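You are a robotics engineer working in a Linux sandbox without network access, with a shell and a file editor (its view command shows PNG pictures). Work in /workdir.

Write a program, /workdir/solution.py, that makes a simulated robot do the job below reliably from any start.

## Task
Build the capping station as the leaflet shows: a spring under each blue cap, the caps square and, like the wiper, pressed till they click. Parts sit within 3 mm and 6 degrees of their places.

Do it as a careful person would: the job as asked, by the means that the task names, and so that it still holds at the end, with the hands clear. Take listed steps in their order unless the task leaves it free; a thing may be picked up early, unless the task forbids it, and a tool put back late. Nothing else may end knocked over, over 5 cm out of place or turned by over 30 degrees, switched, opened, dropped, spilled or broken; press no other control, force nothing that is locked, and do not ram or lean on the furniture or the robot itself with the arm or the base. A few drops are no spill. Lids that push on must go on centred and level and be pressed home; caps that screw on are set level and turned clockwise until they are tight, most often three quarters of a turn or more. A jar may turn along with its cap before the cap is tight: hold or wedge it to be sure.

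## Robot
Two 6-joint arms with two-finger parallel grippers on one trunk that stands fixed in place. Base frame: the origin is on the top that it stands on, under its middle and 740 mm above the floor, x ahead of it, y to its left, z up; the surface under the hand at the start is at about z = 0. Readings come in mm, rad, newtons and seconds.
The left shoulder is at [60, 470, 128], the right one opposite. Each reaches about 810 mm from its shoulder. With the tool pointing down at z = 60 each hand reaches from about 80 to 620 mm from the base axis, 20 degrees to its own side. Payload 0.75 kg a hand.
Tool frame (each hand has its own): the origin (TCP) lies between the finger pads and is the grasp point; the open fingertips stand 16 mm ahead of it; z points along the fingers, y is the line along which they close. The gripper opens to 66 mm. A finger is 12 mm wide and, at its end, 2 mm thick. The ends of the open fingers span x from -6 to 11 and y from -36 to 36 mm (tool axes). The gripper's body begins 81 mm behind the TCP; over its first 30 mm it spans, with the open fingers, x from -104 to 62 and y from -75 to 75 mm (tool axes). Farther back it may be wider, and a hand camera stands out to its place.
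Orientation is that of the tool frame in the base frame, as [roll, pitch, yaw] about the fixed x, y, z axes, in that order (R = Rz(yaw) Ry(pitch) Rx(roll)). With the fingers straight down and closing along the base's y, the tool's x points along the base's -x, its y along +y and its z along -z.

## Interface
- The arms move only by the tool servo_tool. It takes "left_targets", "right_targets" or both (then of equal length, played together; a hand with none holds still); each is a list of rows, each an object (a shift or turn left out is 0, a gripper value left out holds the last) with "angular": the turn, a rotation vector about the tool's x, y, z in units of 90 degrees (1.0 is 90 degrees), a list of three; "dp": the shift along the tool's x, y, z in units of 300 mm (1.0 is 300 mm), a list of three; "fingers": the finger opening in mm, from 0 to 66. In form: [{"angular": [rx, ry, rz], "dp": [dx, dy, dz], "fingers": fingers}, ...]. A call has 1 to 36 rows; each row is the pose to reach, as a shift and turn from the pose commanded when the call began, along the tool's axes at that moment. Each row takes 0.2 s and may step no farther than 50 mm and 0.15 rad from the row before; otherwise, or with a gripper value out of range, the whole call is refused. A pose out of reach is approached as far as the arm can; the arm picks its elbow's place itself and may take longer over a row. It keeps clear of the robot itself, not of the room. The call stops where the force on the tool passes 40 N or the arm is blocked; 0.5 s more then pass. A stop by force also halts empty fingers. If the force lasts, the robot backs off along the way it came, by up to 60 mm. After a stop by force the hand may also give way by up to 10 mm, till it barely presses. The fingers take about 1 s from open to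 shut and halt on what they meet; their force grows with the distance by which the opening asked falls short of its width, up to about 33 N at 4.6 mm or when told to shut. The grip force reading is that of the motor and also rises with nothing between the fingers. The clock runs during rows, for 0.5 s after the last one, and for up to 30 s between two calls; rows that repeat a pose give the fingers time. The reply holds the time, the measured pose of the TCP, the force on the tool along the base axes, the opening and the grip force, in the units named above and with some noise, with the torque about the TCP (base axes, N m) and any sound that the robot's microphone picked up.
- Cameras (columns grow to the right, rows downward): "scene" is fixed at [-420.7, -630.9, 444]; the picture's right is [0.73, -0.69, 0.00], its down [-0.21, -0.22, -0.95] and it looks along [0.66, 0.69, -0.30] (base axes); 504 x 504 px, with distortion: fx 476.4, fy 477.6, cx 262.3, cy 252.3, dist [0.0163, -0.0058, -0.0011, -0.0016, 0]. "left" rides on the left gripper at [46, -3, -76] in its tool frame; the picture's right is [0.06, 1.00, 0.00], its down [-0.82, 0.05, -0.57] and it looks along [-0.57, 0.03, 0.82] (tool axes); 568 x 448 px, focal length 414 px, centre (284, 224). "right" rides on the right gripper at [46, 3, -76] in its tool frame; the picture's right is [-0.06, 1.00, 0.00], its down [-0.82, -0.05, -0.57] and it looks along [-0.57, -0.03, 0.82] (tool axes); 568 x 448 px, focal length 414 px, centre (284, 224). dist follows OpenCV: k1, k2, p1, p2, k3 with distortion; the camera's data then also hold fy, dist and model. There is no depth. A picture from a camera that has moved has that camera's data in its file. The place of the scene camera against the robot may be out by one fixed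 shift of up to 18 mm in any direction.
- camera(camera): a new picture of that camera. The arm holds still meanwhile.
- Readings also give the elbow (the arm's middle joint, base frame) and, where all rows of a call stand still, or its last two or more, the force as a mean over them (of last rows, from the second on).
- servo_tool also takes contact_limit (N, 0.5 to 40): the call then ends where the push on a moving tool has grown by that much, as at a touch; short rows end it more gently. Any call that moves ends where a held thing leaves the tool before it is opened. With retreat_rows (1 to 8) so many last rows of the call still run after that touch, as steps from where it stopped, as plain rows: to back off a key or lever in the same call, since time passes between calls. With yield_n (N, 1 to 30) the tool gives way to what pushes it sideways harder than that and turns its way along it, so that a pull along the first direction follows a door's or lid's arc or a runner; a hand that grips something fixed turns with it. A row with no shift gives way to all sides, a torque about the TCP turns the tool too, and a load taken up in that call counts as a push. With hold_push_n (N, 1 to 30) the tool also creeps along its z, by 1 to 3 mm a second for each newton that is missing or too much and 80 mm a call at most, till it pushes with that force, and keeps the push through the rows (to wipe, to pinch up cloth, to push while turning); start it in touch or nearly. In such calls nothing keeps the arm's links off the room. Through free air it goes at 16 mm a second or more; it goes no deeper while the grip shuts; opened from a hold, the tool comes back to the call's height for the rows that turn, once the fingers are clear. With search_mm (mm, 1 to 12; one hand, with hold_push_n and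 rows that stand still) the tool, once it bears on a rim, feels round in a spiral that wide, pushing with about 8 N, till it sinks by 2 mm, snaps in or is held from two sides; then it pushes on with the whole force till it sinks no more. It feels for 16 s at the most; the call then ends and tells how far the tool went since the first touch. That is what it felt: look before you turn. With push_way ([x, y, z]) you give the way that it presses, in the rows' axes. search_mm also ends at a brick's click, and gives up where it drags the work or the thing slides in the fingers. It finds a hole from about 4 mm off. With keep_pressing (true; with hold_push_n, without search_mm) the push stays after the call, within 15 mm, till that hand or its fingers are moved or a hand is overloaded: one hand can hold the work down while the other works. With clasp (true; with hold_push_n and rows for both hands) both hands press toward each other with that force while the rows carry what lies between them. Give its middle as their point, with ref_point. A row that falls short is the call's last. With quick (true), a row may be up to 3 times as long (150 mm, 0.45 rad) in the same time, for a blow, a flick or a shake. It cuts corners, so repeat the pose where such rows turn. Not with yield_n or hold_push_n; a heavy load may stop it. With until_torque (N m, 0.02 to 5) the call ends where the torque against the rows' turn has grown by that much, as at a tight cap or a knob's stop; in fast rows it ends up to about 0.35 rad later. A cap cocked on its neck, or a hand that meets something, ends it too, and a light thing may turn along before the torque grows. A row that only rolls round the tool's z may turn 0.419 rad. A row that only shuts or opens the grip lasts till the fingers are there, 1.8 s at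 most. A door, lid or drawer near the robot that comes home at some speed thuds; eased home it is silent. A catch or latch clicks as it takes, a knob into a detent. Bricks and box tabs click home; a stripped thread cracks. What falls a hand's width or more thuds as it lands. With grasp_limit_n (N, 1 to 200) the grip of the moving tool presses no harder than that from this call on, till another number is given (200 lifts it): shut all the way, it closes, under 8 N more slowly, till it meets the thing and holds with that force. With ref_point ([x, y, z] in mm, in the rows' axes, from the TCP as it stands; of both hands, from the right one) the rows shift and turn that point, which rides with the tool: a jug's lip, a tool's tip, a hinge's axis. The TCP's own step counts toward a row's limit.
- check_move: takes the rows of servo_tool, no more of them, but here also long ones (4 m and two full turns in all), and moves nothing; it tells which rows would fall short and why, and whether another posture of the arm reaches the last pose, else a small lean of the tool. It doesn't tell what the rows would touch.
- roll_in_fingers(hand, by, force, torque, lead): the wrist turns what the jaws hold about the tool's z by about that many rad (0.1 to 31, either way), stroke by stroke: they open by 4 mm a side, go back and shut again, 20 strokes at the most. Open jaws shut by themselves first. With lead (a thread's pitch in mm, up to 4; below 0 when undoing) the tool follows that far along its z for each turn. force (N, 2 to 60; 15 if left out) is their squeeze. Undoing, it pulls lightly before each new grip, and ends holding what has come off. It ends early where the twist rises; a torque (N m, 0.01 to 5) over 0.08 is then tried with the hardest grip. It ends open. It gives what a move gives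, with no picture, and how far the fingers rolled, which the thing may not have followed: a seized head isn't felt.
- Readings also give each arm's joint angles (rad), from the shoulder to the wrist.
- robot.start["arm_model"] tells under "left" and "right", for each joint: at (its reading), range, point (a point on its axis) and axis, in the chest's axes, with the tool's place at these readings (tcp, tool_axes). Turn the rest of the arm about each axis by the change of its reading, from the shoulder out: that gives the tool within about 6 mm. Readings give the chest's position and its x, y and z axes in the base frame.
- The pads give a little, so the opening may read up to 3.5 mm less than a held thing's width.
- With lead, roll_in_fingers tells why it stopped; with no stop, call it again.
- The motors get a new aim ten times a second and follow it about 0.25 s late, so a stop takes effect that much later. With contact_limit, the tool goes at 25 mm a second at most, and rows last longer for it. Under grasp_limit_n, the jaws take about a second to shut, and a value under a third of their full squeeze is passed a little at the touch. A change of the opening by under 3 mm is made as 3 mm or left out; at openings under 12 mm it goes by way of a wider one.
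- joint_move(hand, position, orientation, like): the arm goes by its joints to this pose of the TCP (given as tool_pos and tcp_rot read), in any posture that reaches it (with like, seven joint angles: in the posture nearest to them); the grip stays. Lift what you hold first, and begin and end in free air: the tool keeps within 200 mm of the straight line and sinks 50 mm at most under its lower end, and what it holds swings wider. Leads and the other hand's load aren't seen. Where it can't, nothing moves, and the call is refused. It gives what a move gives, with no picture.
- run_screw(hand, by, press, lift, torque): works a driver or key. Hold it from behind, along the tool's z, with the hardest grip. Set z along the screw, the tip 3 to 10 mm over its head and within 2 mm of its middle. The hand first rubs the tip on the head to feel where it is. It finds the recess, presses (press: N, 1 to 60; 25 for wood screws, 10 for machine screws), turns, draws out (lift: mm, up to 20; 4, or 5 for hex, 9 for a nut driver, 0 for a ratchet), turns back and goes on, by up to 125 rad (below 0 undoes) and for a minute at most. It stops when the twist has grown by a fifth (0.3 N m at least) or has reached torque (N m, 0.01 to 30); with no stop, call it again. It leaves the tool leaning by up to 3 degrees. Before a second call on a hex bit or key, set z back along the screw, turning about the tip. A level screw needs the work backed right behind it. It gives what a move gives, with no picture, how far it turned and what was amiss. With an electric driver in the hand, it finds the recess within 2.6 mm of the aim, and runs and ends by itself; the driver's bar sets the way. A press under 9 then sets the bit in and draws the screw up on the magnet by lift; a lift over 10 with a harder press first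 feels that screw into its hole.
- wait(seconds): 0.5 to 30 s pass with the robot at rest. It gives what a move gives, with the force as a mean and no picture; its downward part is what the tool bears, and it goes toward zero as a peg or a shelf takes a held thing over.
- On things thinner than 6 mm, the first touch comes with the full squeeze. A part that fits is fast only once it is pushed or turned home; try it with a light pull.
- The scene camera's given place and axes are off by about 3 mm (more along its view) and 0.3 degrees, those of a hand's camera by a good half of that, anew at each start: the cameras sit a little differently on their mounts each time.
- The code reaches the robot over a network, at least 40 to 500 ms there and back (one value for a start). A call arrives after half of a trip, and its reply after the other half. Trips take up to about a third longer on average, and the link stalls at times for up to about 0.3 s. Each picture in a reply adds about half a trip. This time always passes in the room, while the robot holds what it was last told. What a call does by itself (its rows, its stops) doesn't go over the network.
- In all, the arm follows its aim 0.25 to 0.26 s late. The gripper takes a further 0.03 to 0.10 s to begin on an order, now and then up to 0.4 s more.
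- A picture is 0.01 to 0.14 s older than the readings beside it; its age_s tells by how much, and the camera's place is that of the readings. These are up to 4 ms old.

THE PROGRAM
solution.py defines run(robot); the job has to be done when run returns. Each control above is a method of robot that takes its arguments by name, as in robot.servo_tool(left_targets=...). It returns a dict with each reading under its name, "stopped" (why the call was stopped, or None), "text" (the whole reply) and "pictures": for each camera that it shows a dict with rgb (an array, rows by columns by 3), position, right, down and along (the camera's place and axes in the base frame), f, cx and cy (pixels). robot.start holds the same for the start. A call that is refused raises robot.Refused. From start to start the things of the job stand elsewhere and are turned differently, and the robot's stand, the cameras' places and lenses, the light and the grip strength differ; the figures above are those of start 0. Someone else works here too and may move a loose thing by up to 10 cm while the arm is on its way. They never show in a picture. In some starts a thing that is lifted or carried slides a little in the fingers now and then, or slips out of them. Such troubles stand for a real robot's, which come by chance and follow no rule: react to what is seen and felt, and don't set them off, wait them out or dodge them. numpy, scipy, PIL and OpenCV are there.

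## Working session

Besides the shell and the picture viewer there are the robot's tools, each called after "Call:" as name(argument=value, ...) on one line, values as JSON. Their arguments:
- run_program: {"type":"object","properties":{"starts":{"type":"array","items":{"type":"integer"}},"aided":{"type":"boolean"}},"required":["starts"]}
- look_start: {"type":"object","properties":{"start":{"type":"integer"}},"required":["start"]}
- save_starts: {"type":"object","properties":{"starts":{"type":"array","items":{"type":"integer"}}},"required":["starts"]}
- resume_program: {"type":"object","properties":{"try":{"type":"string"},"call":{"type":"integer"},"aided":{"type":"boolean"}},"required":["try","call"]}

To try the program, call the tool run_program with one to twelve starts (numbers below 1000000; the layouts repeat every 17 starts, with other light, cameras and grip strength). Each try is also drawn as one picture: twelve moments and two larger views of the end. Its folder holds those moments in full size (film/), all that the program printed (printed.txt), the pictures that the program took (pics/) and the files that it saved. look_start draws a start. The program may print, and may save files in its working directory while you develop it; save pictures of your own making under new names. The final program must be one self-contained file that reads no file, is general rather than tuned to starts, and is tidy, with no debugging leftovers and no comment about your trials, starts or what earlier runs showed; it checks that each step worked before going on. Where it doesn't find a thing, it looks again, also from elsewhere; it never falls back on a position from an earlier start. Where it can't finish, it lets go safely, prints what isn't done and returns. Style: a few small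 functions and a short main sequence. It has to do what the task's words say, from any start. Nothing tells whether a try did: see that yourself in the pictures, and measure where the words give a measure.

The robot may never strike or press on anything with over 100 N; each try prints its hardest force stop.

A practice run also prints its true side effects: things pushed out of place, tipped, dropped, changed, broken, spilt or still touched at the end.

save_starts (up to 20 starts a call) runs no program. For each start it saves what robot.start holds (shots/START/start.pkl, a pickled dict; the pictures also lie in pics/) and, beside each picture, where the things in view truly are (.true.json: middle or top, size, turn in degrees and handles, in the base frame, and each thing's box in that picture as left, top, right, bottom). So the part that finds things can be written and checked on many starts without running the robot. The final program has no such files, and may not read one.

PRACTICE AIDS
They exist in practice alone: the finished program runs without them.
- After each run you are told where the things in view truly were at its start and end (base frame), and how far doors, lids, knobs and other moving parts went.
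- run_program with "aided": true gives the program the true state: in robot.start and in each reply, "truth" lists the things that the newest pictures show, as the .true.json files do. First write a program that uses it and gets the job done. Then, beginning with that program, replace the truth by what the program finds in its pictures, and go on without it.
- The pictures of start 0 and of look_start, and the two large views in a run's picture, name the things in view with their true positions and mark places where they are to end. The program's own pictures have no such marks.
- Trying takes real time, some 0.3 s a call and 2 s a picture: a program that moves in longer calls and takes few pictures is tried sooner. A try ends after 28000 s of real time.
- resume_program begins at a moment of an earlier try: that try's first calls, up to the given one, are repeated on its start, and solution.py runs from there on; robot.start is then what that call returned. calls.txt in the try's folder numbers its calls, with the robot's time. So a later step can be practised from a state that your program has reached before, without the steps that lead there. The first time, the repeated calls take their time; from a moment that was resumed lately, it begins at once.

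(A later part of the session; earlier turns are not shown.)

```bash
cd /workdir; cat src/a_geom.py src/b_shapes.py src/c_parts.py src/d_vision.py
```

```text
"""Builds the capping station with two arms, guided by their hand cameras. Units: mm, rad, N."""
import collections
import contextlib
import functools
import itertools

import cv2
import numpy as np
from scipy.optimize import least_squares
from scipy.spatial.transform import Rotation


class Trouble(Exception):
    """A step did not work out, but may at another try."""


class Stuck(Exception):
    """The job cannot go on."""


# ---------------------------------------------------------------- poses (4 x 4 matrices)

def pose(shift=(0, 0, 0), turn=(0, 0, 0)):
    """The pose with this origin and this rotation vector."""
    m = np.eye(4)
    m[:3, :3] = cv2.Rodrigues(np.array(turn, float))[0]
    m[:3, 3] = shift
    return m


def shift(x=0.0, y=0.0, z=0.0):
    return pose((x, y, z))


def about_y(angle):
    return pose(turn=(0, angle, 0))


def about_z(angle):
    return pose(turn=(0, 0, angle))


def inv(m):
    out = np.eye(4)
    out[:3, :3] = m[:3, :3].T
    out[:3, 3] = -m[:3, 3] @ m[:3, :3]
    return out


def apply(m, points):
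    return np.asarray(points) @ m[:3, :3].T + m[:3, 3]


def twist(m):
    """Shift and rotation vector of a pose, as six numbers."""
    return np.r_[m[:3, 3], Rotation.from_matrix(m[:3, :3]).as_rotvec()]


def untwist(v):
    return pose(v[:3], v[3:])


def yaw_of(m):
    return np.arctan2(m[1, 0], m[0, 0])


norm = np.linalg.norm
deg = np.radians
DOWN = about_y(np.pi)


# ---------------------------------------------------------------- shapes

def prism(outline, low, high, edges="", solid=True, radius=None):
    """An upright prism. Edges that show in pictures: t top, b bottom, s sides, c coils (in a side view)."""
    return dict(outline=np.array(outline, float), low=low, high=high, edges=edges, solid=solid, radius=radius)


def box(size, low, high, at=(0, 0), edges="tbs", solid=True):
    return prism(np.array([(1, 1), (-1, 1), (-1, -1), (1, -1)]) * size / 2 + at, low, high, edges, solid)


def rod(radius, low, high, at=(0, 0), edges="tbs", solid=True):
    angles = np.arange(16) * np.pi / 8
    return prism(1.013 * radius * np.c_[np.cos(angles), np.sin(angles)] + at, low, high, edges, solid, radius)


def teeth(count, root, tip, high):
    angles = (np.arange(count)[:, None] + (-0.36, -0.13, 0.13, 0.36)).ravel() * 2 * np.pi / count
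    radii = np.tile((root, tip, tip, root), count)
    return prism(np.c_[radii * np.cos(angles), radii * np.sin(angles)], 0, high, "t", False)


def frame(size, wall, low, high, at=(0, 0), outer="tbs", inner="tb"):
    """Four walls round an opening."""
    (sx, sy), (x, y) = size, at
    prisms = [box(size, low, high, at, outer, False),
              box((sx - 2 * wall, sy - 2 * wall), low, high, at, inner, False)]
    for side in (1, -1):
        prisms.append(box((wall, sy), low, high, (x + side * (sx - wall) / 2, y), ""))
        prisms.append(box((sx, wall), low, high, (x, y + side * (sy - wall) / 2), ""))
    return prisms


def along(a, b, step):
    count = max(1, int(norm(np.subtract(b, a)) / step + 0.4))
    return a + np.outer((np.arange(count) + 0.5) / count, np.subtract(b, a))


class Shape:
    """A thing made of upright prisms: edges to find in pictures, and solids that hide and obstruct."""

    def __init__(self, prisms, step=2.0):
        self.prisms, self.step = prisms, step
        self.lines, self.solids, self.balls, corners = [], [], [], []
        for p in prisms:
            bottom, top = (np.c_[p["outline"], np.full(len(p["outline"]), p[k])] for k in ("low", "high"))
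            corners += [bottom, top]
            for key, ring in (("b", bottom), ("t", top)):
                if key in p["edges"]:
                    self.lines += zip(ring, np.roll(ring, -1, 0))
            if "s" in p["edges"] and not p["radius"]:
                self.lines += zip(bottom, top)
            if p["solid"]:
                out = np.cross(np.roll(top, -1, 0) - top, (0, 0, 1))
                out /= norm(out, axis=1, keepdims=True)
                self.solids.append(np.vstack([np.c_[out, -(out * top).sum(1)],
                                              (0, 0, 1, -p["high"]), (0, 0, -1, p["low"])]))
                middle = (bottom + top).mean(0) / 2
                self.balls.append((middle, norm(top - middle, axis=1).max()))
        self.corners = np.vstack(corners)
        self.middle = (self.corners.min(0) + self.corners.max(0)) / 2
        self.size = np.ptp(self.corners, axis=0)
        self.points, self.ways = self.sample(self.lines)

    def sample(self, lines):
        rows = [np.r_[p, (b - a) / norm(b - a)] for a, b in lines for p in along(a, b, self.step)]
        return np.hsplit(np.reshape(rows, (-1, 6)), 2)

    def edges(self, eye):
        """Points on the edges, and on the outlines of round prisms as seen from the eye."""
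        lines = []
        for p in self.prisms:
            middle = p["outline"].mean(0)
            dx, dy = eye[:2] - middle
            if "c" in p["edges"] and abs(eye[2] - p["high"] / 2) < 0.7 * np.hypot(dx, dy):
                for z in np.linspace(p["low"], p["high"], 6)[1:-1]:
                    ring = np.c_[p["outline"], np.full(len(p["outline"]), z)]
                    lines += zip(ring, np.roll(ring, -1, 0))
            if p["radius"] and "s" in p["edges"] and np.hypot(dx, dy) > 1.5 * p["radius"]:
                for side in (1, -1):
                    angle = np.arctan2(dy, dx) + side * np.arccos(p["radius"] / np.hypot(dx, dy))
                    foot = middle + p["radius"] * np.array([np.cos(angle), np.sin(angle)])
                    lines.append((np.r_[foot, p["low"]], np.r_[foot, p["high"]]))
        points, ways = self.sample(lines)
        return np.vstack([self.points, points]), np.vstack([self.ways, ways])

    def hides(self, points, eye, margin):
        """Whether the solids, grown by the margin, stand between each point and the eye."""
        hidden, rays = np.zeros(len(points), bool), (points - eye) / norm(points - eye, axis=1, keepdims=True)
        for planes, (middle, radius) in zip(self.solids, self.balls):
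            near = (rays @ (middle - eye)) ** 2 > norm(middle - eye) ** 2 - (radius + 2 * abs(margin)) ** 2
            if near.any():
                rate = (eye - points[near]) @ planes[:, :3].T
                cross = (margin - points[near] @ planes[:, :3].T - planes[:, 3]) / np.where(abs(rate) < 1e-9, 1e-9, rate)
                hidden[near] |= np.where(rate < 0, cross, 0).max(1) < np.where(rate > -1e-9, cross, 1).min(1)
        return hidden

    def distance(self, points):
        return np.min([(points @ s[:, :3].T + s[:, 3]).max(1) for s in self.solids], axis=0)


class Thing:
    """A shape at a place in the room."""

    def __init__(self, shape, place):
        self.shape, self.pose = shape, place

    @property
    def middle(self):
        return apply(self.pose, self.shape.middle)

    def hides(self, points, eye, margin):
        into = inv(self.pose)
        return self.shape.hides(apply(into, points), apply(into, eye), margin)

    def distance(self, points):
        """How far the points are from it; a lower bound for those that are far away."""
        local = apply(inv(self.pose), np.reshape(points, (-1, 3)))
        gaps = (abs(local - self.shape.middle) - self.shape.size / 2).max(1)
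        near = gaps < 40
        if near.any():
            gaps[near] = self.shape.distance(local[near])
        return gaps


# ---------------------------------------------------------------- the station and its parts
# The plate's frame: x away from the label, y toward the tray, z up from the table.

PLATE = Shape([
    box((127.5, 255.4), 0, 5.3, edges="t"), box((98.5, 223.4), 5.3, 10),
    box((10.2, 80.3), 5.3, 5.6, (-56.8, 55), "t"),                                          # label
    *frame((63, 47), 3.1, 10, 28.5, (8, 82)), *frame((47, 19), 3.2, 10, 18.8, (8, 38)),    # tray, slot
    *[rod(7, 10, 18.3, (12, y)) for y in (9, -97)], *[rod(3, 18.3, 36.2, (12, y)) for y in (9, -97)],
    rod(3, 10, 28.1, (-28, -44)), rod(11, 10, 16, (-30, -74.5), ""),                        # gear pin, idler
    rod(12.3, 17.6, 33.4, (-35, -90.6)), box((7.2, 7.2), 10, 32, (-35, -106.8), "s"),       # motor
    *[rod(3.4, 5.3, 7.4, (x, y), "t") for x in (55.2, -55.2) for y in (120, -120)],         # screws
    *[box((7.5, 1.5), 10, 13.1, (45.8, y), "t") for y in range(-92, 49, 20)]], 3.0)        # ribs

PEGS = (36, 12, -12, -36)
LEAFLET_WIDTH, LEAFLET_SECTION = 420, [(0, 0), (194, 0), (141, 265)]

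# Colours, as the least and the greatest redness, blueness and lightness. Steel is told by its glints instead.
ORANGE, RED = ((0.28, -9, -2), (9, -0.42, 9)), ((0.5, -0.42, -9), (9, 9, 9))
TEAL, BLUE = ((-9, -9, -9), (-0.4, 0.15, 9)), ((-9, 0.28, -9), (-0.1, 9, 9))
WHITE, STEEL = ((-0.08, -0.14, 0.12), (0.1, 0.04, 9)), None
POSTURES = np.eye(4), about_y(np.pi / 2), pose(turn=(np.pi / 2, 0, 0)), about_y(np.pi)  # upright, on a side, upturned


class Kind:
    """A sort of part. Its own frame lies under its middle, and along the plate's once it is seated."""

    def __init__(self, name, colour, shape, widths, height=0, depth=0,
                 postures=4, round_=False, clicks=False, squeeze=200):
        self.name, self.colour, self.shape, self.postures = name, colour, shape, POSTURES[:postures]
        self.round, self.clicks, self.squeeze = round_, clicks, squeeze
        self.widths = widths    # the width between the fingers, for each of its axes that they may close along
        self.height = height    # where the fingers hold it
        self.depth = depth      # how far it slides down onto its seat
        self.turns = [about_z(a) for a in np.arange(0, 2 * np.pi, np.pi / (12 if round_ else 1))]

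    def upright(self, rise):
        """Whether it stands about right when its z axis rises so much. Some parts are alike at both ends."""
        return (rise if len(self.postures) == 4 else abs(rise)) > 0.5


GEAR = Kind("gear", ORANGE, Shape([teeth(20, 16.1, 18.1, 7), rod(17.5, 0, 7, edges=""), rod(7.5, 7, 22),
                                   rod(3.15, 0, 22, edges="t", solid=False)]), dict(y=15), 15.5, 19, round_=True)
PAD = Kind("pad", WHITE, Shape([box((55.9, 39.9), 0, 32.4)]), dict(x=56, y=40), 26.5, 18.5, postures=3, squeeze=6)
FUNNEL = Kind("funnel", TEAL, Shape([box((63.2, 47.3), 0, 18.2), *frame((44, 28), 3.17, 18.2, 29.1, inner="t")]),
              dict(y=47), 10, 14.5)
WIPER = Kind("wiper", RED, Shape([box((39.7, 11.8), -0.3, 20.6),
                                  *[box((33.8, 2.6), 20.6, 31, (0, y), "b") for y in (3, -3)],
                                  *[box((33.8, 0.1), 31, 32.2, (0, y), "t", False) for y in (3, -3)]], 1.5),
             dict(x=40, y=12), 17, 9, clicks=True)
SLED = Kind("sled", WHITE, Shape([box((40, 124), 0.4, 11.6), *[rod(3.35, 0, 11.6, (0, y), "t", False) for y in (53, -53)],
                                  *[rod(3.45, 11.6, 32.9, (0, y), "bs") for y in PEGS],
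                                  *[rod(2.2, 32.9, 33.9, (0, y), "t") for y in PEGS]]), dict(x=40), 8, 18.5)
SPRING = Kind("spring", STEEL, Shape([rod(5.55, 1.2, 14.8, edges="tbsc"), rod(4.45, 1.2, 14.8, edges="t", solid=False),
                                      rod(6, 0, 15.4, edges="", solid=False)], 1.2),
              dict(y=12, z=15), 9.5, 22, postures=2, round_=True)
CAP = Kind("cap", BLUE, Shape([box((27.6, 17.6), 0, 12), *frame((24.5, 14.5), 2.17, 12, 16.7, inner="b")], 1.5),
           dict(x=28, y=18), 8, 7, clicks=True)
STRIP = Kind("peg strip", ORANGE, Shape([box((36, 180), 0, 10),
                                         *[rod(3, 10, 15.5, (0, y), "ts") for y in (67.5, 22.5, -22.5, -67.5)]], 3.0),
             {}, postures=1)
KINDS = GEAR, STRIP, PAD, FUNNEL, WIPER, SLED, CAP, SPRING
COLOURS = ORANGE, WHITE, TEAL, RED, BLUE, STEEL

# The leaflet's steps: each part, and its seat on the plate.
STEPS = [(GEAR, shift(-28, -44, 10)), (PAD, shift(8, 82, 10)), (FUNNEL, shift(8, 82, 29.7)), (WIPER, shift(8, 38, 10)),
         (SLED, shift(12, -44, 18.7)), *[(SPRING, shift(12, y - 44, 30.5)) for y in PEGS],
         *[(CAP, shift(12, y - 44, 45.7)) for y in PEGS]]


class Part(Thing):
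    def __init__(self, kind, place):
        super().__init__(kind.shape, place)
        self.kind, self.grip = kind, None  # the grip is its pose in the frame of the tool that holds it

    def outline(self):
        """Points on it in the tool frame."""
        return apply(self.grip, np.vstack([self.shape.points[::5], self.shape.corners[::3]]))

    def squeezed(self, opening):
        """Its shape between the fingers: the foam pad gives way to them."""
        if self.kind is not PAD:
            return self.shape
        size = np.where(abs(self.grip[1, :3]) > 0.7, opening, self.shape.size)
        return Shape([box(size[:2], 0, size[2])])


def rested(shape, place, floor=0.0):
    """The nearest pose in which the shape rests flat on a level floor."""
    axis = abs(place[2, :3]).argmax()
    up, middle = place[:3, axis] * np.sign(place[2, axis]), shape.middle
    pivot = np.cross(up, (0, 0, 1))
    level = pose(turn=pivot * np.arcsin(norm(pivot)) / (norm(pivot) + 1e-9)) @ place
    level = pose(apply(place, middle) - apply(level, middle)) @ level
    return shift(z=floor - apply(level, shape.corners)[:, 2].min()) @ level


def joined(station, part):
    """The station with this upright part built in."""
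    place = inv(station.pose) @ part.pose
    prisms = [dict(p, outline=p["outline"] @ place[:2, :2].T + place[:2, 3],
                   low=p["low"] + place[2, 3], high=p["high"] + place[2, 3]) for p in part.shape.prisms]
    return Thing(Shape(station.shape.prisms + prisms, 2.5), station.pose)


# ---------------------------------------------------------------- fitting shapes to pictures

FOCUS, CENTRE, PICTURE = 414.1, np.array([283.5, 223.5]), np.array([568, 448])
BORDER = 60
TABLE_COLOUR = np.array([0.175, -0.25])  # log(red / green) and log(blue / green) under white light
# A finger's outline in the tool frame, less half the opening: outer edge, tip, inner edge.
FINGER = np.array([(23.8, 29.5, -55.5), (8.41, 0.55, 17.28), (-1.67, 0.24, 16.52), (-34.3, 8.5, -82.7)])


def project(points):
    return points[..., :2] / np.maximum(points[..., 2:], 1.0) * FOCUS + CENTRE


def finger_outlines(opening):
    return [(FINGER + (0, opening / 2, 0)) * (1, side, 1) for side in (1, -1)]


class View:
    """A picture from a hand's camera, with the joint readings at which it was taken."""

    def __init__(self, arm, rgb):
        self.arm, self.rgb, self.joints, self.opening = arm, rgb, arm.joints, arm.opening
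        self.image = cv2.GaussianBlur(np.sqrt(rgb.astype(np.float32) + 8), (0, 0), 0.7)
        fingers = np.zeros(rgb.shape[:2], np.uint8)
        for outline in finger_outlines(self.opening):
            cv2.fillPoly(fingers, [project(apply(inv(arm.mount), outline)).round().astype(np.int32)], 1)
        self.free = cv2.dilate(fingers, np.ones((9, 9))) == 0

    @property
    def tool(self):
        return self.arm.tool(self.joints)

    @property
    def camera(self):
        return self.tool @ self.arm.mount

    def strengths(self):
        """The strength of edges at each pixel, for eight directions of their normal, with a wide border."""
        gx, gy = (cv2.Sobel(self.image, -1, *axis, scale=1 / 8) for axis in ((1, 0), (0, 1)))
        slopes = np.array([norm(gx * np.cos(a) + gy * np.sin(a), axis=2) for a in np.arange(8) * np.pi / 8], np.float32)
        strengths = slopes / (slopes + 0.6) * slopes / (slopes.max(0) + 1e-6)
        maps = [np.where(self.free, cv2.dilate(s, np.ones((2, 2))), 0.25) for s in strengths]
        return np.pad(maps, ((0, 0), (BORDER, BORDER), (BORDER, BORDER)), constant_values=0.25).astype(np.float16)

    def logs(self):
        return np.log(cv2.GaussianBlur(self.rgb.astype(np.float32), (0, 0), 1.0) + 6).transpose(2, 0, 1)

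    def table_tint(self):
        r, g, b = self.logs
        tan = self.free & (r - b > 0.28) & (r - b < 0.8) & (r > g) & (g > 3.5)
        return np.c_[(r - g)[tan], (b - g)[tan]][::50]

    def colours(self):
        """Redness and blueness (0 for grey), lightness (0 for the table's), and where the table shows."""
        r, g, b = self.logs
        red, blue = r - g - self.arm.tint[0], b - g - self.arm.tint[1]
        table = self.free & (np.hypot(red - TABLE_COLOUR[0], blue - TABLE_COLOUR[1]) < 0.13)
        return red, blue, g - (np.percentile(g[table], 70) if table.sum() > 500 else 4.8), table

    def pixels(self, points):
        return project(apply(inv(self.camera), points))

    def shows(self, pixels):
        inside = ((pixels > 4) & (pixels < PICTURE - 5)).all(1)
        column, row = np.where(inside[:, None], pixels, 0).round().astype(int).T
        return inside & self.free[row, column]

    def ground(self, pixels, height=0.0):
        """Where the rays of these pixels meet a level plane."""
        camera, pixels = self.camera, np.reshape(pixels, (-1, 2))
        rays = np.c_[(pixels - CENTRE) / FOCUS, np.ones(len(pixels))] @ camera[:3, :3].T
        return camera[:3, 3] + rays * (height - camera[2, 3]) / np.minimum(rays[:, 2:], -0.05)


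def visible_edges(view, shape, place, others):
    """The shape's edge points that show in the view, their pixels and the edges' normals there."""
    camera = view.camera
    seen = inv(camera) @ place
    eye = inv(seen)[:3, 3]
    points, ways = shape.edges(eye)
    local = apply(seen, points)
    pixels = project(local)
    run = project(apply(seen, points + 0.1 * ways)) - pixels
    length = norm(run, axis=1)
    keep = (local[:, 2] > 20) & view.shows(pixels) & (length * local[:, 2] > 0.025 * FOCUS)
    keep[keep] = ~shape.hides(points[keep], eye, -0.25)
    for other in others:
        keep[keep] = ~other.hides(apply(place, points[keep]), camera[:3, 3], 0.7)
    return points[keep], pixels[keep], run[keep, ::-1] * (1, -1) / length[keep, None]


def edge_peaks(image, pixels, normals, reach):
    """Offsets and strengths (0 to 1) of the picture's edges along each normal."""
    offsets = np.arange(-reach - 1, reach + 1.01, 0.5)
    profile = 0
    for aside in (-1.5, 0, 1.5):
        grid = (pixels + aside * normals[:, ::-1] * (1, -1))[:, None] + offsets[:, None] * normals[:, None]
        profile = profile + cv2.remap(image, grid.astype(np.float32), None, cv2.INTER_LINEAR,
                                      borderMode=cv2.BORDER_REPLICATE).reshape(len(pixels), len(offsets), -1)
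    slope = norm(profile[:, 4:] - profile[:, :-4], axis=2) / 6
    before, here, after = slope[:, :-2], slope[:, 1:-1], slope[:, 2:]
    peak = (here >= before) & (here > after) & (here > 0.15)
    finer = 0.25 * (before - after) / np.minimum(before - 2 * here + after, -1e-6)
    return offsets[3:-3] + finer.clip(-0.5, 0.5), np.where(peak, here / (here + 0.6), 0)


def edge_terms(seen, points, pixels, normals, offsets, strengths, blur):
    """For each edge point: its slope against the pose, its miss in pixels, and its weight."""
    local = apply(seen, points)
    misses = offsets - ((project(local) - pixels) * normals).sum(1, keepdims=True)
    weights = strengths * np.exp(-0.5 * (misses / blur) ** 2)
    best = np.arange(len(points)), weights.argmax(1)
    pull = np.c_[normals, -(normals * local[:, :2]).sum(1) / local[:, 2]] * FOCUS / local[:, 2:] @ seen[:3, :3]
    return np.c_[pull, np.cross(points, pull)], misses[best], weights[best]


def fit(shape, guess, views, spread, reaches=(12, 6, 3), others=()):
    """Moves a shape onto its edges in the views. Gives its pose and the share of edges that match.

    The spread tells how far the guess may be off: six numbers, as a twist in the shape's frame.
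    """
    place, prior = guess, np.diag(1 / np.square(spread))
    for reach in reaches:
        found = []
        for view in views:
            points, pixels, normals = visible_edges(view, shape, place, others)
            if len(points) >= 8:
                found.append((inv(view.camera), points, pixels, normals,
                              *edge_peaks(view.image, pixels, normals, reach)))
        if not found:
            return place, 0.0
        for blur in np.geomspace(reach / 2, max(reach / 6, 0.7), 5):
            terms = [edge_terms(into @ place, *rest, blur) for into, *rest in found]
            slopes, misses, weights = (np.concatenate(t) for t in zip(*terms))
            weighted = slopes.T * weights / (1 + blur ** 2)
            step = np.linalg.solve(weighted @ slopes + prior, weighted @ misses - prior @ twist(inv(guess) @ place))
            place = place @ untwist(step)
    return place, np.mean((abs(misses) < 1) & (weights > 0))


def search(shape, guesses, view, reach, others=(), count=3):
    """Slides each guess over the table by up to so many pixels. Gives those that meet the most edges."""
    results = []
    for guess in guesses:
        points, pixels, normals = visible_edges(view, shape, guess, others)
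        if len(points) < 15:
            continue
        total = np.zeros((2 * reach + 1, 2 * reach + 1), np.float32)
        bins = np.round(np.arctan2(normals[:, 1], normals[:, 0]) * 8 / np.pi).astype(int) % 8
        for k, (column, row) in zip(bins, np.ceil(pixels).astype(int) + BORDER - reach):
            total += view.strengths[k, row:row + len(total), column:column + len(total)]
        row, column = np.unravel_index(total.argmax(), total.shape)
        middle = apply(guess, points.mean(0))
        moved = view.ground(view.pixels(middle) + (column - reach, row - reach), middle[2])[0]
        results.append(((total.max() - 0.25 * len(points)) / len(points) ** 0.75, pose(moved - middle) @ guess))
    return [place for _, place in sorted(results, key=lambda r: -r[0])[:count]]


def locate(shape, guesses, views, reach, spread, others=()):
    """The best fit that a search in any of the views leads to, and its share of matching edges."""
    fits = [fit(shape, guess, views, spread, (5, 3), others)
            for view in views for guess in search(shape, guesses, view, reach, others)]
    return max(fits, key=lambda f: f[1], default=(guesses[0], 0.0))


def blobs(mask, smallest, joined=5):
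    """The outlines of the mask's patches, largest first."""
    mask = cv2.morphologyEx(mask.astype(np.uint8), cv2.MORPH_OPEN, np.ones((2, 2)))
    mask = cv2.morphologyEx(mask, cv2.MORPH_CLOSE, cv2.getStructuringElement(cv2.MORPH_ELLIPSE, (joined, joined)))
    outlines = cv2.findContours(mask, cv2.RETR_EXTERNAL, cv2.CHAIN_APPROX_NONE)[0]
    return [o[:, 0] for o in sorted(outlines, key=cv2.contourArea, reverse=True) if cv2.contourArea(o) >= smallest]


def footprint(points):
    """Pose (x along the short side), width and length of the least rectangle round the points."""
    middle, (a, b), angle = cv2.minAreaRect(points[:, :2].astype(np.float32))
    return pose((*middle, 0), (0, 0, deg(angle + 90 * (a > b)))), min(a, b), max(a, b)
```

```bash
cd /workdir; cat src/e_arm0.py src/e_arm1.py src/f_calib.py src/g_room.py src/h_detect.py
```

```text
# ---------------------------------------------------------------- the arms

UPPER_ARM, ELBOW_SET, FOREARM, HAND = 300.0, 59.5, 300.0, 199.8
JOINT_LOW = np.array([-3.0, -1.7, 0.42, -2.0, 0.2, -2.97])
JOINT_HIGH = np.array([3.0, 1.15, 3.0, 2.0, 2.14, 2.97])


def reading(reply, hand):
    return pose(reply[hand + "_tool_pos"], Rotation.from_euler("xyz", reply[hand + "_tcp_rot"]).as_rotvec())


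class Kinematics:
    """An arm's geometry, with the errors of its base, its joint readings and its camera's mount."""

    def __init__(self, start, hand):
        self.hand, self.side = hand, 1 if hand == "left" else -1
        self.shoulder = np.array([60.0, 470.0 * self.side, 128.0])
        self.base, self.offsets = np.eye(4), np.zeros(6)
        camera = start["pictures"][hand]
        axes = Rotation.from_matrix(np.transpose([camera[k] for k in ("right", "down", "along")]))
        self.given_mount = self.mount = inv(reading(start, hand)) @ pose(camera["position"], axes.as_rotvec())

    def elbow(self, q):
        return pose(self.shoulder, (0, 0, q[0])) @ about_y(q[1]) @ pose((ELBOW_SET, 0, UPPER_ARM), (0, q[2], 0))

    def forward(self, q):
        return self.elbow(q) @ pose((0, 0, FOREARM), (0, 0, q[3])) @ about_y(q[4]) @ pose((0, 0, HAND), (0, 0, q[5]))

    def backward(self, tool):
        wrist = tool[:3, 3] - HAND * tool[:3, 2] - self.shoulder
        swing, out, far = np.arctan2(wrist[1], wrist[0]), np.hypot(*wrist[:2]), norm(wrist)
        link = np.hypot(UPPER_ARM, ELBOW_SET)
        upper = np.arctan2(out, wrist[2]) - np.arccos(min(1, (link ** 2 + far ** 2 - FOREARM ** 2) / (2 * link * far)))
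        fore = np.arctan2(out - link * np.sin(upper), wrist[2] - link * np.cos(upper))
        lift = upper - np.arctan2(ELBOW_SET, UPPER_ARM)
        r = about_y(-fore) @ about_z(-swing) @ tool
        return np.array([swing, lift, fore - lift, np.arctan2(r[1, 2], r[0, 2]),
                         np.arccos(r[2, 2].clip(-1, 1)), np.arctan2(r[2, 1], -r[2, 0])])

    def tool(self, joints):
        return self.base @ self.forward(joints + self.offsets)

    def solve(self, tool):
        return self.backward(inv(self.base) @ tool) - self.offsets


SAG = np.array([0, -18, -11.5, 0, 2.5, 0]) / 1000  # by how much each joint's aim has to lead to bear the arm's weight
SLACK = np.array([4.5, 12.5, 8, 3, 3, 5]) / 1000   # how far each joint trails its aim, by friction
STIFFNESS = 260e3                                  # of the shoulder and the elbow, N mm / rad


class Arm(Kinematics):
    """An arm in motion. Its joints come to rest near their goal if they are given the right aim."""

    def __init__(self, robot, hand):
        super().__init__(robot.start, hand)
        self.robot, self.held, self.clicked, self.tint, self.sag = robot, None, False, np.zeros(2), SAG
        self.aim = self.goal = self.backward(reading(robot.start, hand))
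        self.read(robot.joint_move(hand=hand, position=robot.start[hand + "_tool_pos"],
                                   orientation=robot.start[hand + "_tcp_rot"]))

    def read(self, reply):
        self.joints = self.backward(reading(reply, self.hand))
        self.opening, self.push = reply[self.hand + "_opening"], reply[self.hand + "_wrist_force"][2]
        self.clicked |= "snap" in str(reply.get("heard"))

    @property
    def now(self):
        return self.tool(self.joints)

    def look(self):
        return View(self, self.robot.camera(camera=self.hand)["pictures"][self.hand]["rgb"])

    def send(self, aims, fingers=None, **options):
        """Gives the joints these aims, one a row."""
        for first in range(0, len(aims), 36):
            batch, base = aims[first:first + 36], inv(self.forward(self.aim))
            steps = [twist(base @ self.forward(aim)) for aim in batch]
            rows = [dict(dp=list(s[:3] / 300), angular=list(s[3:] / (np.pi / 2))) for s in steps]
            if fingers is not None:
                rows[0]["fingers"] = float(fingers)
            try:
                reply = self.robot.servo_tool(**{self.hand + "_targets": rows}, **options)
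            except self.robot.Refused as refusal:
                raise Trouble(f"a move was refused: {refusal}") from refusal
            self.read(reply)
            self.aim = batch[-1]
            if reply["stopped"]:
                self.aim = self.goal = self.joints
                raise Trouble(reply["stopped"])

    def aim_for(self, joints, way=0):
        """The aim that takes the joints to these positions if they get there turning this way (1 or -1)."""
        return joints + self.sag + way * SLACK

    def rows(self, start, end, pace):
        """Joint positions from start to end, at most about pace mm apart and gentle at both ends."""
        a, b = self.forward(start), self.forward(end)
        turn = abs(end - start)[[0, 3, 5]].sum() + abs((end - start)[[1, 2, 4]].sum())
        count = int(1.6 * max(norm(a[:3, 3] - b[:3, 3]) * (1 + 0.1 * abs(end[0] - start[0])) / pace, turn / 0.13)) + 2
        return [start + (end - start) * (1 - np.cos(np.pi * i / count)) / 2 for i in range(1, count + 1)]

    def follow(self, path, fingers=None, pace=40):
        """Goes through free air along these joint positions."""
        way = np.clip((path[-1] - ([self.joints] + path)[-2]) / 0.002, -1, 1)
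        stops = [self.aim, *map(self.aim_for, path[:-1]), self.aim_for(path[-1], way)]
        self.send([row for a, b in zip(stops, stops[1:]) for row in self.rows(a, b, pace)], fingers)
        self.goal = path[-1]

    def glide(self, tool, pace, **options):
        """Goes on along a straight line, slowing down. Joints that have to turn round take up their slack first."""
        start, goal = self.tool(self.goal), self.solve(tool)
        move, way = twist(inv(start) @ tool), np.clip((goal - self.goal) / 0.003, -1, 1)
        shares = np.sin(np.linspace(0, np.pi / 2, int(max(norm(move[:3]) / pace, norm(move[3:]) / 0.02)) + 3))
        aims = [self.aim_for(self.solve(start @ untwist(move * share)), way) for share in shares]
        self.send(self.rows(self.aim, aims[0], 4 * pace)[1:] + aims[1:], **options)
        self.goal = goal

    def settle(self, tool, onward, point, tolerance):
        """Brings a point of the tool to rest exactly, with the slack taken up for going on to a second pose."""
        self.goal = self.solve(tool)
        way = np.where(self.solve(onward) - self.goal < -0.002, -1, 1)
        for attempt in range(5):
            aim, back = self.aim_for(self.goal, way), self.aim_for(self.goal, -way) - way * (0.4 * SLACK + 0.003)
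            self.send(self.rows(self.aim, back, 10) + list(np.linspace(back, aim, 5)))
            miss = apply(self.now, point) - apply(tool, point)
            print("    settle", miss, (self.joints - self.goal) * 1000, (self.sag - SAG) * 1000)
            if norm(miss * (1, 1, 0.3)) < tolerance * (1 + 0.15 * attempt):
                return
            self.sag = (self.sag + 0.4 * (self.goal - self.joints)).clip(SAG - 0.008, SAG + 0.008)

    def stir(self, radius):
        """Circles the fingertips about their place with the wrist, widening out and closing in again."""
        self.send([self.aim + radius / HAND * np.sin(angle / 6) * np.array([0, 0, 0, np.cos(angle), np.sin(angle), 0])
                   for angle in np.linspace(0, 6 * np.pi, 25)[1:]])

    def press(self, point, force):
        """Bears straight down on what a point of the tool rests on."""
        spot = self.joints + self.offsets
        levers = np.array([apply(self.forward(spot) - self.forward(spot + 1e-4 * axis), point)[2] / 1e-4
                           for axis in np.eye(6)])
        aim = self.aim_for(self.joints, np.clip(levers / 200, -1, 1)) + levers * force / STIFFNESS
        self.send(list(np.linspace(self.aim, aim, 5)[1:]))

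    def relax(self):
        """Stops pushing on anything."""
        self.send(self.rows(self.aim, self.aim_for(self.joints), 5))
        self.goal = self.joints

    def rise(self, height):
        self.glide(shift(z=height) @ self.tool(self.goal), 3.5)

    def fingers(self, opening, squeeze=200):
        self.send([self.aim], opening, grasp_limit_n=squeeze)


# ---------------------------------------------------------------- calibration on the plate

def fit_mount(arm, views):
    """Finds how the camera sits on its mount from where the fingers appear."""
    fingers = Shape([box((1, 1), 0, 1, edges="", solid=False)])
    fingers.points, fingers.ways = fingers.sample(
        [line for f in finger_outlines(arm.opening)
         for line in ((0.5 * (f[0] + f[1]), f[1]), (f[1], f[2]), (f[2], 0.5 * (f[2] + f[3])))])
    shifts = []
    for view in views:
        free, view.free = view.free, np.ones_like(view.free)
        found, _ = fit(fingers, view.tool, [view], (1.5, 1.2, 1.8, 0.003, 0.003, 0.003), (24, 12, 6, 3))
        shifts.append(twist(inv(found) @ view.tool))
        view.free = free
    arm.given_mount = arm.mount = untwist(np.median(shifts, axis=0)) @ arm.mount


def find_plate(view):
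    """The plate's pose and the share of its edges that match, from a view that may be degrees off."""
    red, blue, light, _ = view.colours
    best = None, 0.0
    for outline in blobs(view.free & (blue - red > -0.12) & (light > -1.7) & (light < 0.5), 9000)[:2]:
        place, width, length = footprint(view.ground(outline, 5))
        if not (100 < width < 190 and 170 < length < 340):
            continue
        for turn, dx, dy in itertools.product((0, np.pi), (-7, 7), {-9, 9, (length - 255) / 2, (255 - length) / 2}):
            found = fit(PLATE, place @ pose((dx, dy, 0), (0, 0, turn)), [view], (12, 12, 15, 0.07, 0.07, 0.07), (24, 12, 6, 3))
            best = max(best, found, key=lambda f: f[1])
            if best[1] > 0.72:
                return best
    return best


class Calibration:
    """Finds the plate's pose and the arms' errors that explain all sightings of the plate."""

    SPREAD = np.array([(0.02, 0.01, 0.008, 0.06, 0.03, 0.05),     # joint offsets
                       (0.5, 0.7, 0.7, 0.003, 0.003, 0.003),      # camera mount
                       (5.0, 3.0, 1.5, 0.003, 0.005, 0.002)])     # base
    NOISE = np.array([0.4, 0.4, 0.4, 0.003, 0.003, 0.003])

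    def __init__(self, arms):
        self.arms, self.sightings, self.values, self.plate = arms, [], None, None

    def add(self, view, plate):
        if self.values is None:
            self.values = np.r_[plate[0, 3], plate[1, 3], 100 * yaw_of(plate), np.zeros(2 * self.SPREAD.size)]
        self.sightings.append((view.arm, view.joints, inv(plate) @ view.camera))

    def misses(self, values):
        self.plate = pose((values[0], values[1], 0), (0, 0, values[2] / 100))
        for arm, (offsets, mount, base) in zip(self.arms, values[3:].reshape(2, 3, 6) * self.SPREAD):
            arm.offsets, arm.mount = offsets, arm.given_mount @ untwist(mount)
            arm.base = pose(arm.shoulder) @ untwist(base) @ pose(-arm.shoulder)
        return np.concatenate([values[3:]] + [twist(camera @ inv(arm.tool(joints) @ arm.mount) @ self.plate) / self.NOISE
                                              for arm, joints, camera in self.sightings])

    def solve(self):
        self.values = least_squares(self.misses, self.values, loss="soft_l1", f_scale=2, max_nfev=25, ftol=1e-4).x
        self.misses(self.values)


# ---------------------------------------------------------------- keeping clear of things

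# Sections of a finger: z, least and greatest x, and inner and outer y beyond half the opening.
FINGER_SECTIONS = [(17.3, -2, 8.5, 0, 1.5), (11, -4, 10, 0.3, 3.5), (5, -6, 11, 0.5, 5.5), (-2, -8, 13, 1, 8),
                   (-10, -11, 15, 2, 12), (-20, -17, 17.5, 3, 17), (-35, -27, 27, 3, 26), (-53, -22, 22, 3, 28)]
# Rail, camera, bracket and wrist, as boxes in the tool frame.
HAND_BOXES = [((-36, 26), (-76, 76), (-104, -71)), ((40, 63), (-12, 12), (-94, -70)),
              ((-117, -40), (-24, 24), (-136, -94)), ((-40, 30), (-35, 35), (-225, -104))]
READY = np.array([0, -0.17, 1.67, 0, 1.64, 0])  # a raised posture, good for swinging round
# Ways to leave a place: straight up by so much, and then such a share of the way to the raised posture.
EXITS = [(0, 0), (30, 0), (70, 0), (0, 0.15), (30, 0.3), (0, 0.5), (30, 0.6), (0, 1)]


@functools.cache
def hand_points(opening):
    """Points on the hand in the tool frame; the fourth column is the distance that each has to keep."""
    points = [(x, side * (y + opening / 2), z, 0.07 * (17.3 - z))
              for z, x0, x1, *ys in FINGER_SECTIONS for x in np.linspace(x0, x1, 3) for y in ys for side in (1, -1)]
    for spans in HAND_BOXES:
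        points += itertools.product(*[np.linspace(a, b, 2 + (b - a) // 40) for a, b in spans], [8])
    return np.array(points)


class Room:
    """What is known of the table and of the things on it."""

    def __init__(self, arms):
        self.plate, self.sides, self.parts = None, None, []
        self.fixtures = [Thing(Shape([rod(50, 0, 50), rod(38, 50, 130)]), np.eye(4)),
                         Thing(Shape([rod(22, 0, 900)]), pose((0, 0, 90), (0, -0.2, 0)))]
        self.fixtures += [Thing(Shape([rod(110, 0, 22), rod(62, 22, 130)]), shift(*arm.shoulder[:2])) for arm in arms]

    def enclose(self, sides, leaflet):
        """Adds the leaflet, the wall behind it and the wall at the table's left side."""
        self.sides = sides
        self.fixtures += [leaflet, Thing(Shape([box((100, 3000), 0, 900)]), shift(leaflet.middle[0] + 150)),
                          Thing(Shape([box((3000, 100), 0, 900)]), shift(0, sides[1] + 45))]

    def near(self, spot, distance, but=None):
        return [thing for thing in self.things(but) if thing.distance(spot)[0] < distance]

    def things(self, but=None):
        return [t for t in [self.plate, *self.fixtures, *self.parts] if t and t is not but]

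    def clearance(self, arm, joints, opening, load=None, but=None, floor=0):
        """The least distance of the arm, and of a load given as points in the tool frame, from everything."""
        points = hand_points(round(opening))
        if load is not None:
            points = np.vstack([points, np.c_[load, np.zeros(len(load))]])
        forearm = apply(arm.elbow(joints + arm.offsets), [(0, 0, 0), (0, 0, 100), (0, 0, 200)])
        spots, keep = np.vstack([apply(arm.tool(joints), points[:, :3]), forearm]), np.r_[points[:, 3], 50, 35, 35]
        gaps = np.min([spots[:, 2] - floor] + [thing.distance(spots) for thing in self.things(but)], axis=0)
        return (gaps - keep).min()

    def route(self, arm, goal, opening):
        """A way through free air to the goal: up, across and down, as low as is safe above any loose part."""
        part = arm.held and arm.held.part
        measure = functools.partial(self.clearance, arm, opening=max(opening, arm.opening),
                                    load=part and part.outline(), but=part, floor=25)

        def free(a, b, need):
            return all(measure(q) > need for q in np.linspace(a, b, 3 + int(20 * abs(a - b).max())))

        def exits(q):
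            for rise, share in EXITS:
                top = arm.solve(shift(z=rise) @ arm.tool(q))
                high = top + share * (READY - top) * (0, 1, 1, 1, 1, 0)
                if not rise or reachable(top):
                    yield [q] + [top] * (rise > 0) + [high] * (share > 0)

        tight = min(15, measure(arm.joints) - 3, measure(goal) - 3)
        ups, downs = ([way for way in exits(q) if all(free(a, b, tight) for a, b in zip(way, way[1:]))]
                      for q in (arm.joints, goal))
        for need in (15, tight):
            for i, k in sorted(itertools.product(range(len(ups)), range(len(downs))), key=sum):
                if free(ups[i][-1], downs[k][-1], need):
                    return ups[i][1:] + downs[k][::-1]
        raise Trouble(f"no free way for the {arm.hand} arm")


def reachable(joints):
    return bool((joints > JOINT_LOW).all() and (joints < JOINT_HIGH).all())


def gaze(point, heading, tilt, distance):
    """The tool pose at which the point shows clear of the fingers, so far from the camera."""
    return pose(point, (0, 0, heading)) @ about_y(tilt) @ DOWN @ shift(0.33 * distance - 46, 0, 76 - 0.94 * distance)


# ---------------------------------------------------------------- finding things in pictures

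GRID = np.mgrid[:PICTURE[1]:2, :PICTURE[0]:2][::-1].transpose(1, 2, 0)
Hint = collections.namedtuple("Hint", "colour spot size")


def coloured(view, colour):
    return view.free & (cv2.inRange(np.dstack(view.colours[:3]), *colour) > 0)


def find_sides(views):
    """The least and the greatest y of the table."""
    tops = [cv2.erode(view.colours[3].astype(np.uint8), np.ones((9, 9)))[::2, ::2] > 0 for view in views]
    return np.percentile(np.vstack([view.ground(GRID[top]) for view, top in zip(views, tops)])[:, 1], (0.1, 99.9))


def find_leaflet(views, plate):
    """The leaflet's stand, from the white sheet's lower edge: the one edge that all views put in the same place."""
    points = np.vstack([np.zeros((0, 3))] + [view.ground(outline[view.shows(outline + 6) & view.shows(outline - 6)])
                                            for view in views for outline in blobs(coloured(view, WHITE), 5000, 9)])
    points = points[(points[:, 0] > plate[0, 3] + 90) & (points[:, 0] < 800)]
    votes = [(np.convolve(np.histogram(apply(about_z(-yaw), points)[:, 0], 1000, (0, 1000))[0], np.ones(5), "same"), yaw)
             for yaw in deg(np.arange(-25, 25, 0.5))]
    counts, yaw = max(votes, key=lambda vote: vote[0].max())
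    if counts.max() < 150:
        raise Trouble("the leaflet was not found")
    edge = apply(inv(about_z(yaw) @ shift(counts.argmax())), points)
    seen = np.histogram(edge[abs(edge[:, 0]) < 3, 1], 300, (-600, 600))[0] > 0
    cover = np.convolve(seen, np.ones(LEAFLET_WIDTH // 4), "same")
    middles = 4 * np.nonzero(cover >= cover.max() - 1)[0] - 598
    half = (LEAFLET_WIDTH + np.ptp(middles)) / 2
    return Thing(Shape([prism(LEAFLET_SECTION, -half, half)]),
                 about_z(yaw) @ pose((counts.argmax() - 2, middles.mean(), 0), (np.pi / 2, 0, 0)))


def unexplained(view, room, rim):
    """Where the view shows the table, the plate's bare faces but for so much of its rim, or something unknown."""
    points, eye = view.ground(GRID), view.camera[:3, 3]
    details = Shape([*room.plate.shape.prisms[2:], box((57, 41), 10, 11, (8, 82)),
                     *frame((127.5, 255.4), rim, 0, 5.3), *frame((98.5, 223.4), 0.1, 5.3, 10)], 99)
    free = (points[:, 0] > -30) & (points[:, 1] > room.sides[0] + 8) & (norm(points - eye, axis=1) < 600)
    for thing, margin in [(Thing(details, room.plate.pose), 1.5), *[(t, 3.5) for t in room.fixtures + room.parts]]:
        free[free] = ~thing.hides(points[free], eye, margin)
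    free = view.free & np.kron(free.reshape(GRID.shape[:2]), np.ones((2, 2), np.uint8))
    return cv2.erode(free, np.ones((3, 3)), borderValue=0) > 0


def hints(view, room, colours):
    """Where the view shows something of these colours that is not yet known."""
    scale, found = FOCUS / (1.1 * view.camera[2, 3]), []
    unknown = functools.cache(functools.partial(unexplained, view, room))
    for colour in colours:
        if colour is STEEL:
            light = np.log(cv2.GaussianBlur(view.rgb.mean(2, dtype=np.float32), (0, 0), 0.5) + 12)
            glints = cv2.morphologyEx(light, cv2.MORPH_TOPHAT, cv2.getStructuringElement(cv2.MORPH_ELLIPSE, (5, 5)))
            glints = cv2.GaussianBlur((glints - 0.08).clip(0, 0.25) * unknown(0.1), (0, 0), 3.3 * scale)
            rows, columns = np.nonzero((glints > 0.027) & (glints == cv2.dilate(glints, np.ones((int(20 * scale),) * 2))))
            found += [Hint(colour, spot, 15) for spot in view.ground(np.c_[columns, rows], 10)]
        else:
            least = (300 if colour is WHITE else 50) * scale ** 2
            patches = [footprint(view.ground(outline, 10))
                       for outline in blobs(coloured(view, colour) & unknown(14.5), least, 2 * int(2.5 * scale) + 1)]
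            found += [Hint(colour, place[:3, 3] + (0, 0, 10), length) for place, _, length in patches if length < 230]
    return found


def floors(station, spot):
    """The heights of the table and of the station's wide faces near the spot."""
    x, y, _ = apply(inv(station.pose), spot)
    return {0} | {p["high"] for p in station.shape.prisms if np.ptp(p["outline"], axis=0).min() > 30
                  and cv2.pointPolygonTest(p["outline"].astype(np.float32), (x, y), True) > -15}


def identify(hint, views, room):
    """The part that best explains what the views show at a hint from the last one, and its share of matching edges."""
    best, pixel, others = (-np.inf, None, 0.0), views[-1].pixels(hint.spot), room.near(hint.spot, 40 + hint.size / 2)
    for kind, floor in itertools.product([k for k in KINDS if k.colour is hint.colour], floors(room.plate, hint.spot)):
        for posture in kind.postures:
            lying = rested(kind.shape, posture, floor)
            x, y, z = apply(lying, kind.shape.middle)
            spot, up = views[-1].ground(pixel, z)[0] * (1, 1, 0), abs(posture[2, :3])
            guesses = [pose(spot, (0, 0, yaw)) @ shift(-x, -y) @ lying
                       for yaw in np.arange(0, np.pi * (2 - up[2]), 4 / norm(kind.shape.size))]
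            place, match = locate(kind.shape, guesses, views, 22, np.r_[4 - 3 * up, 0.01 + 0.15 * up], others)
            edges = sum(len(visible_edges(view, kind.shape, place, others)[0]) for view in views) * kind.shape.step
            score = (match - 0.3) * edges ** 0.25
            print("    is it", kind.name, floor, up, round(match, 2), round(score, 2))
            if score > best[0]:
                best = score, Part(kind, rested(kind.shape, place, floor)), match
    return best[1:]
```

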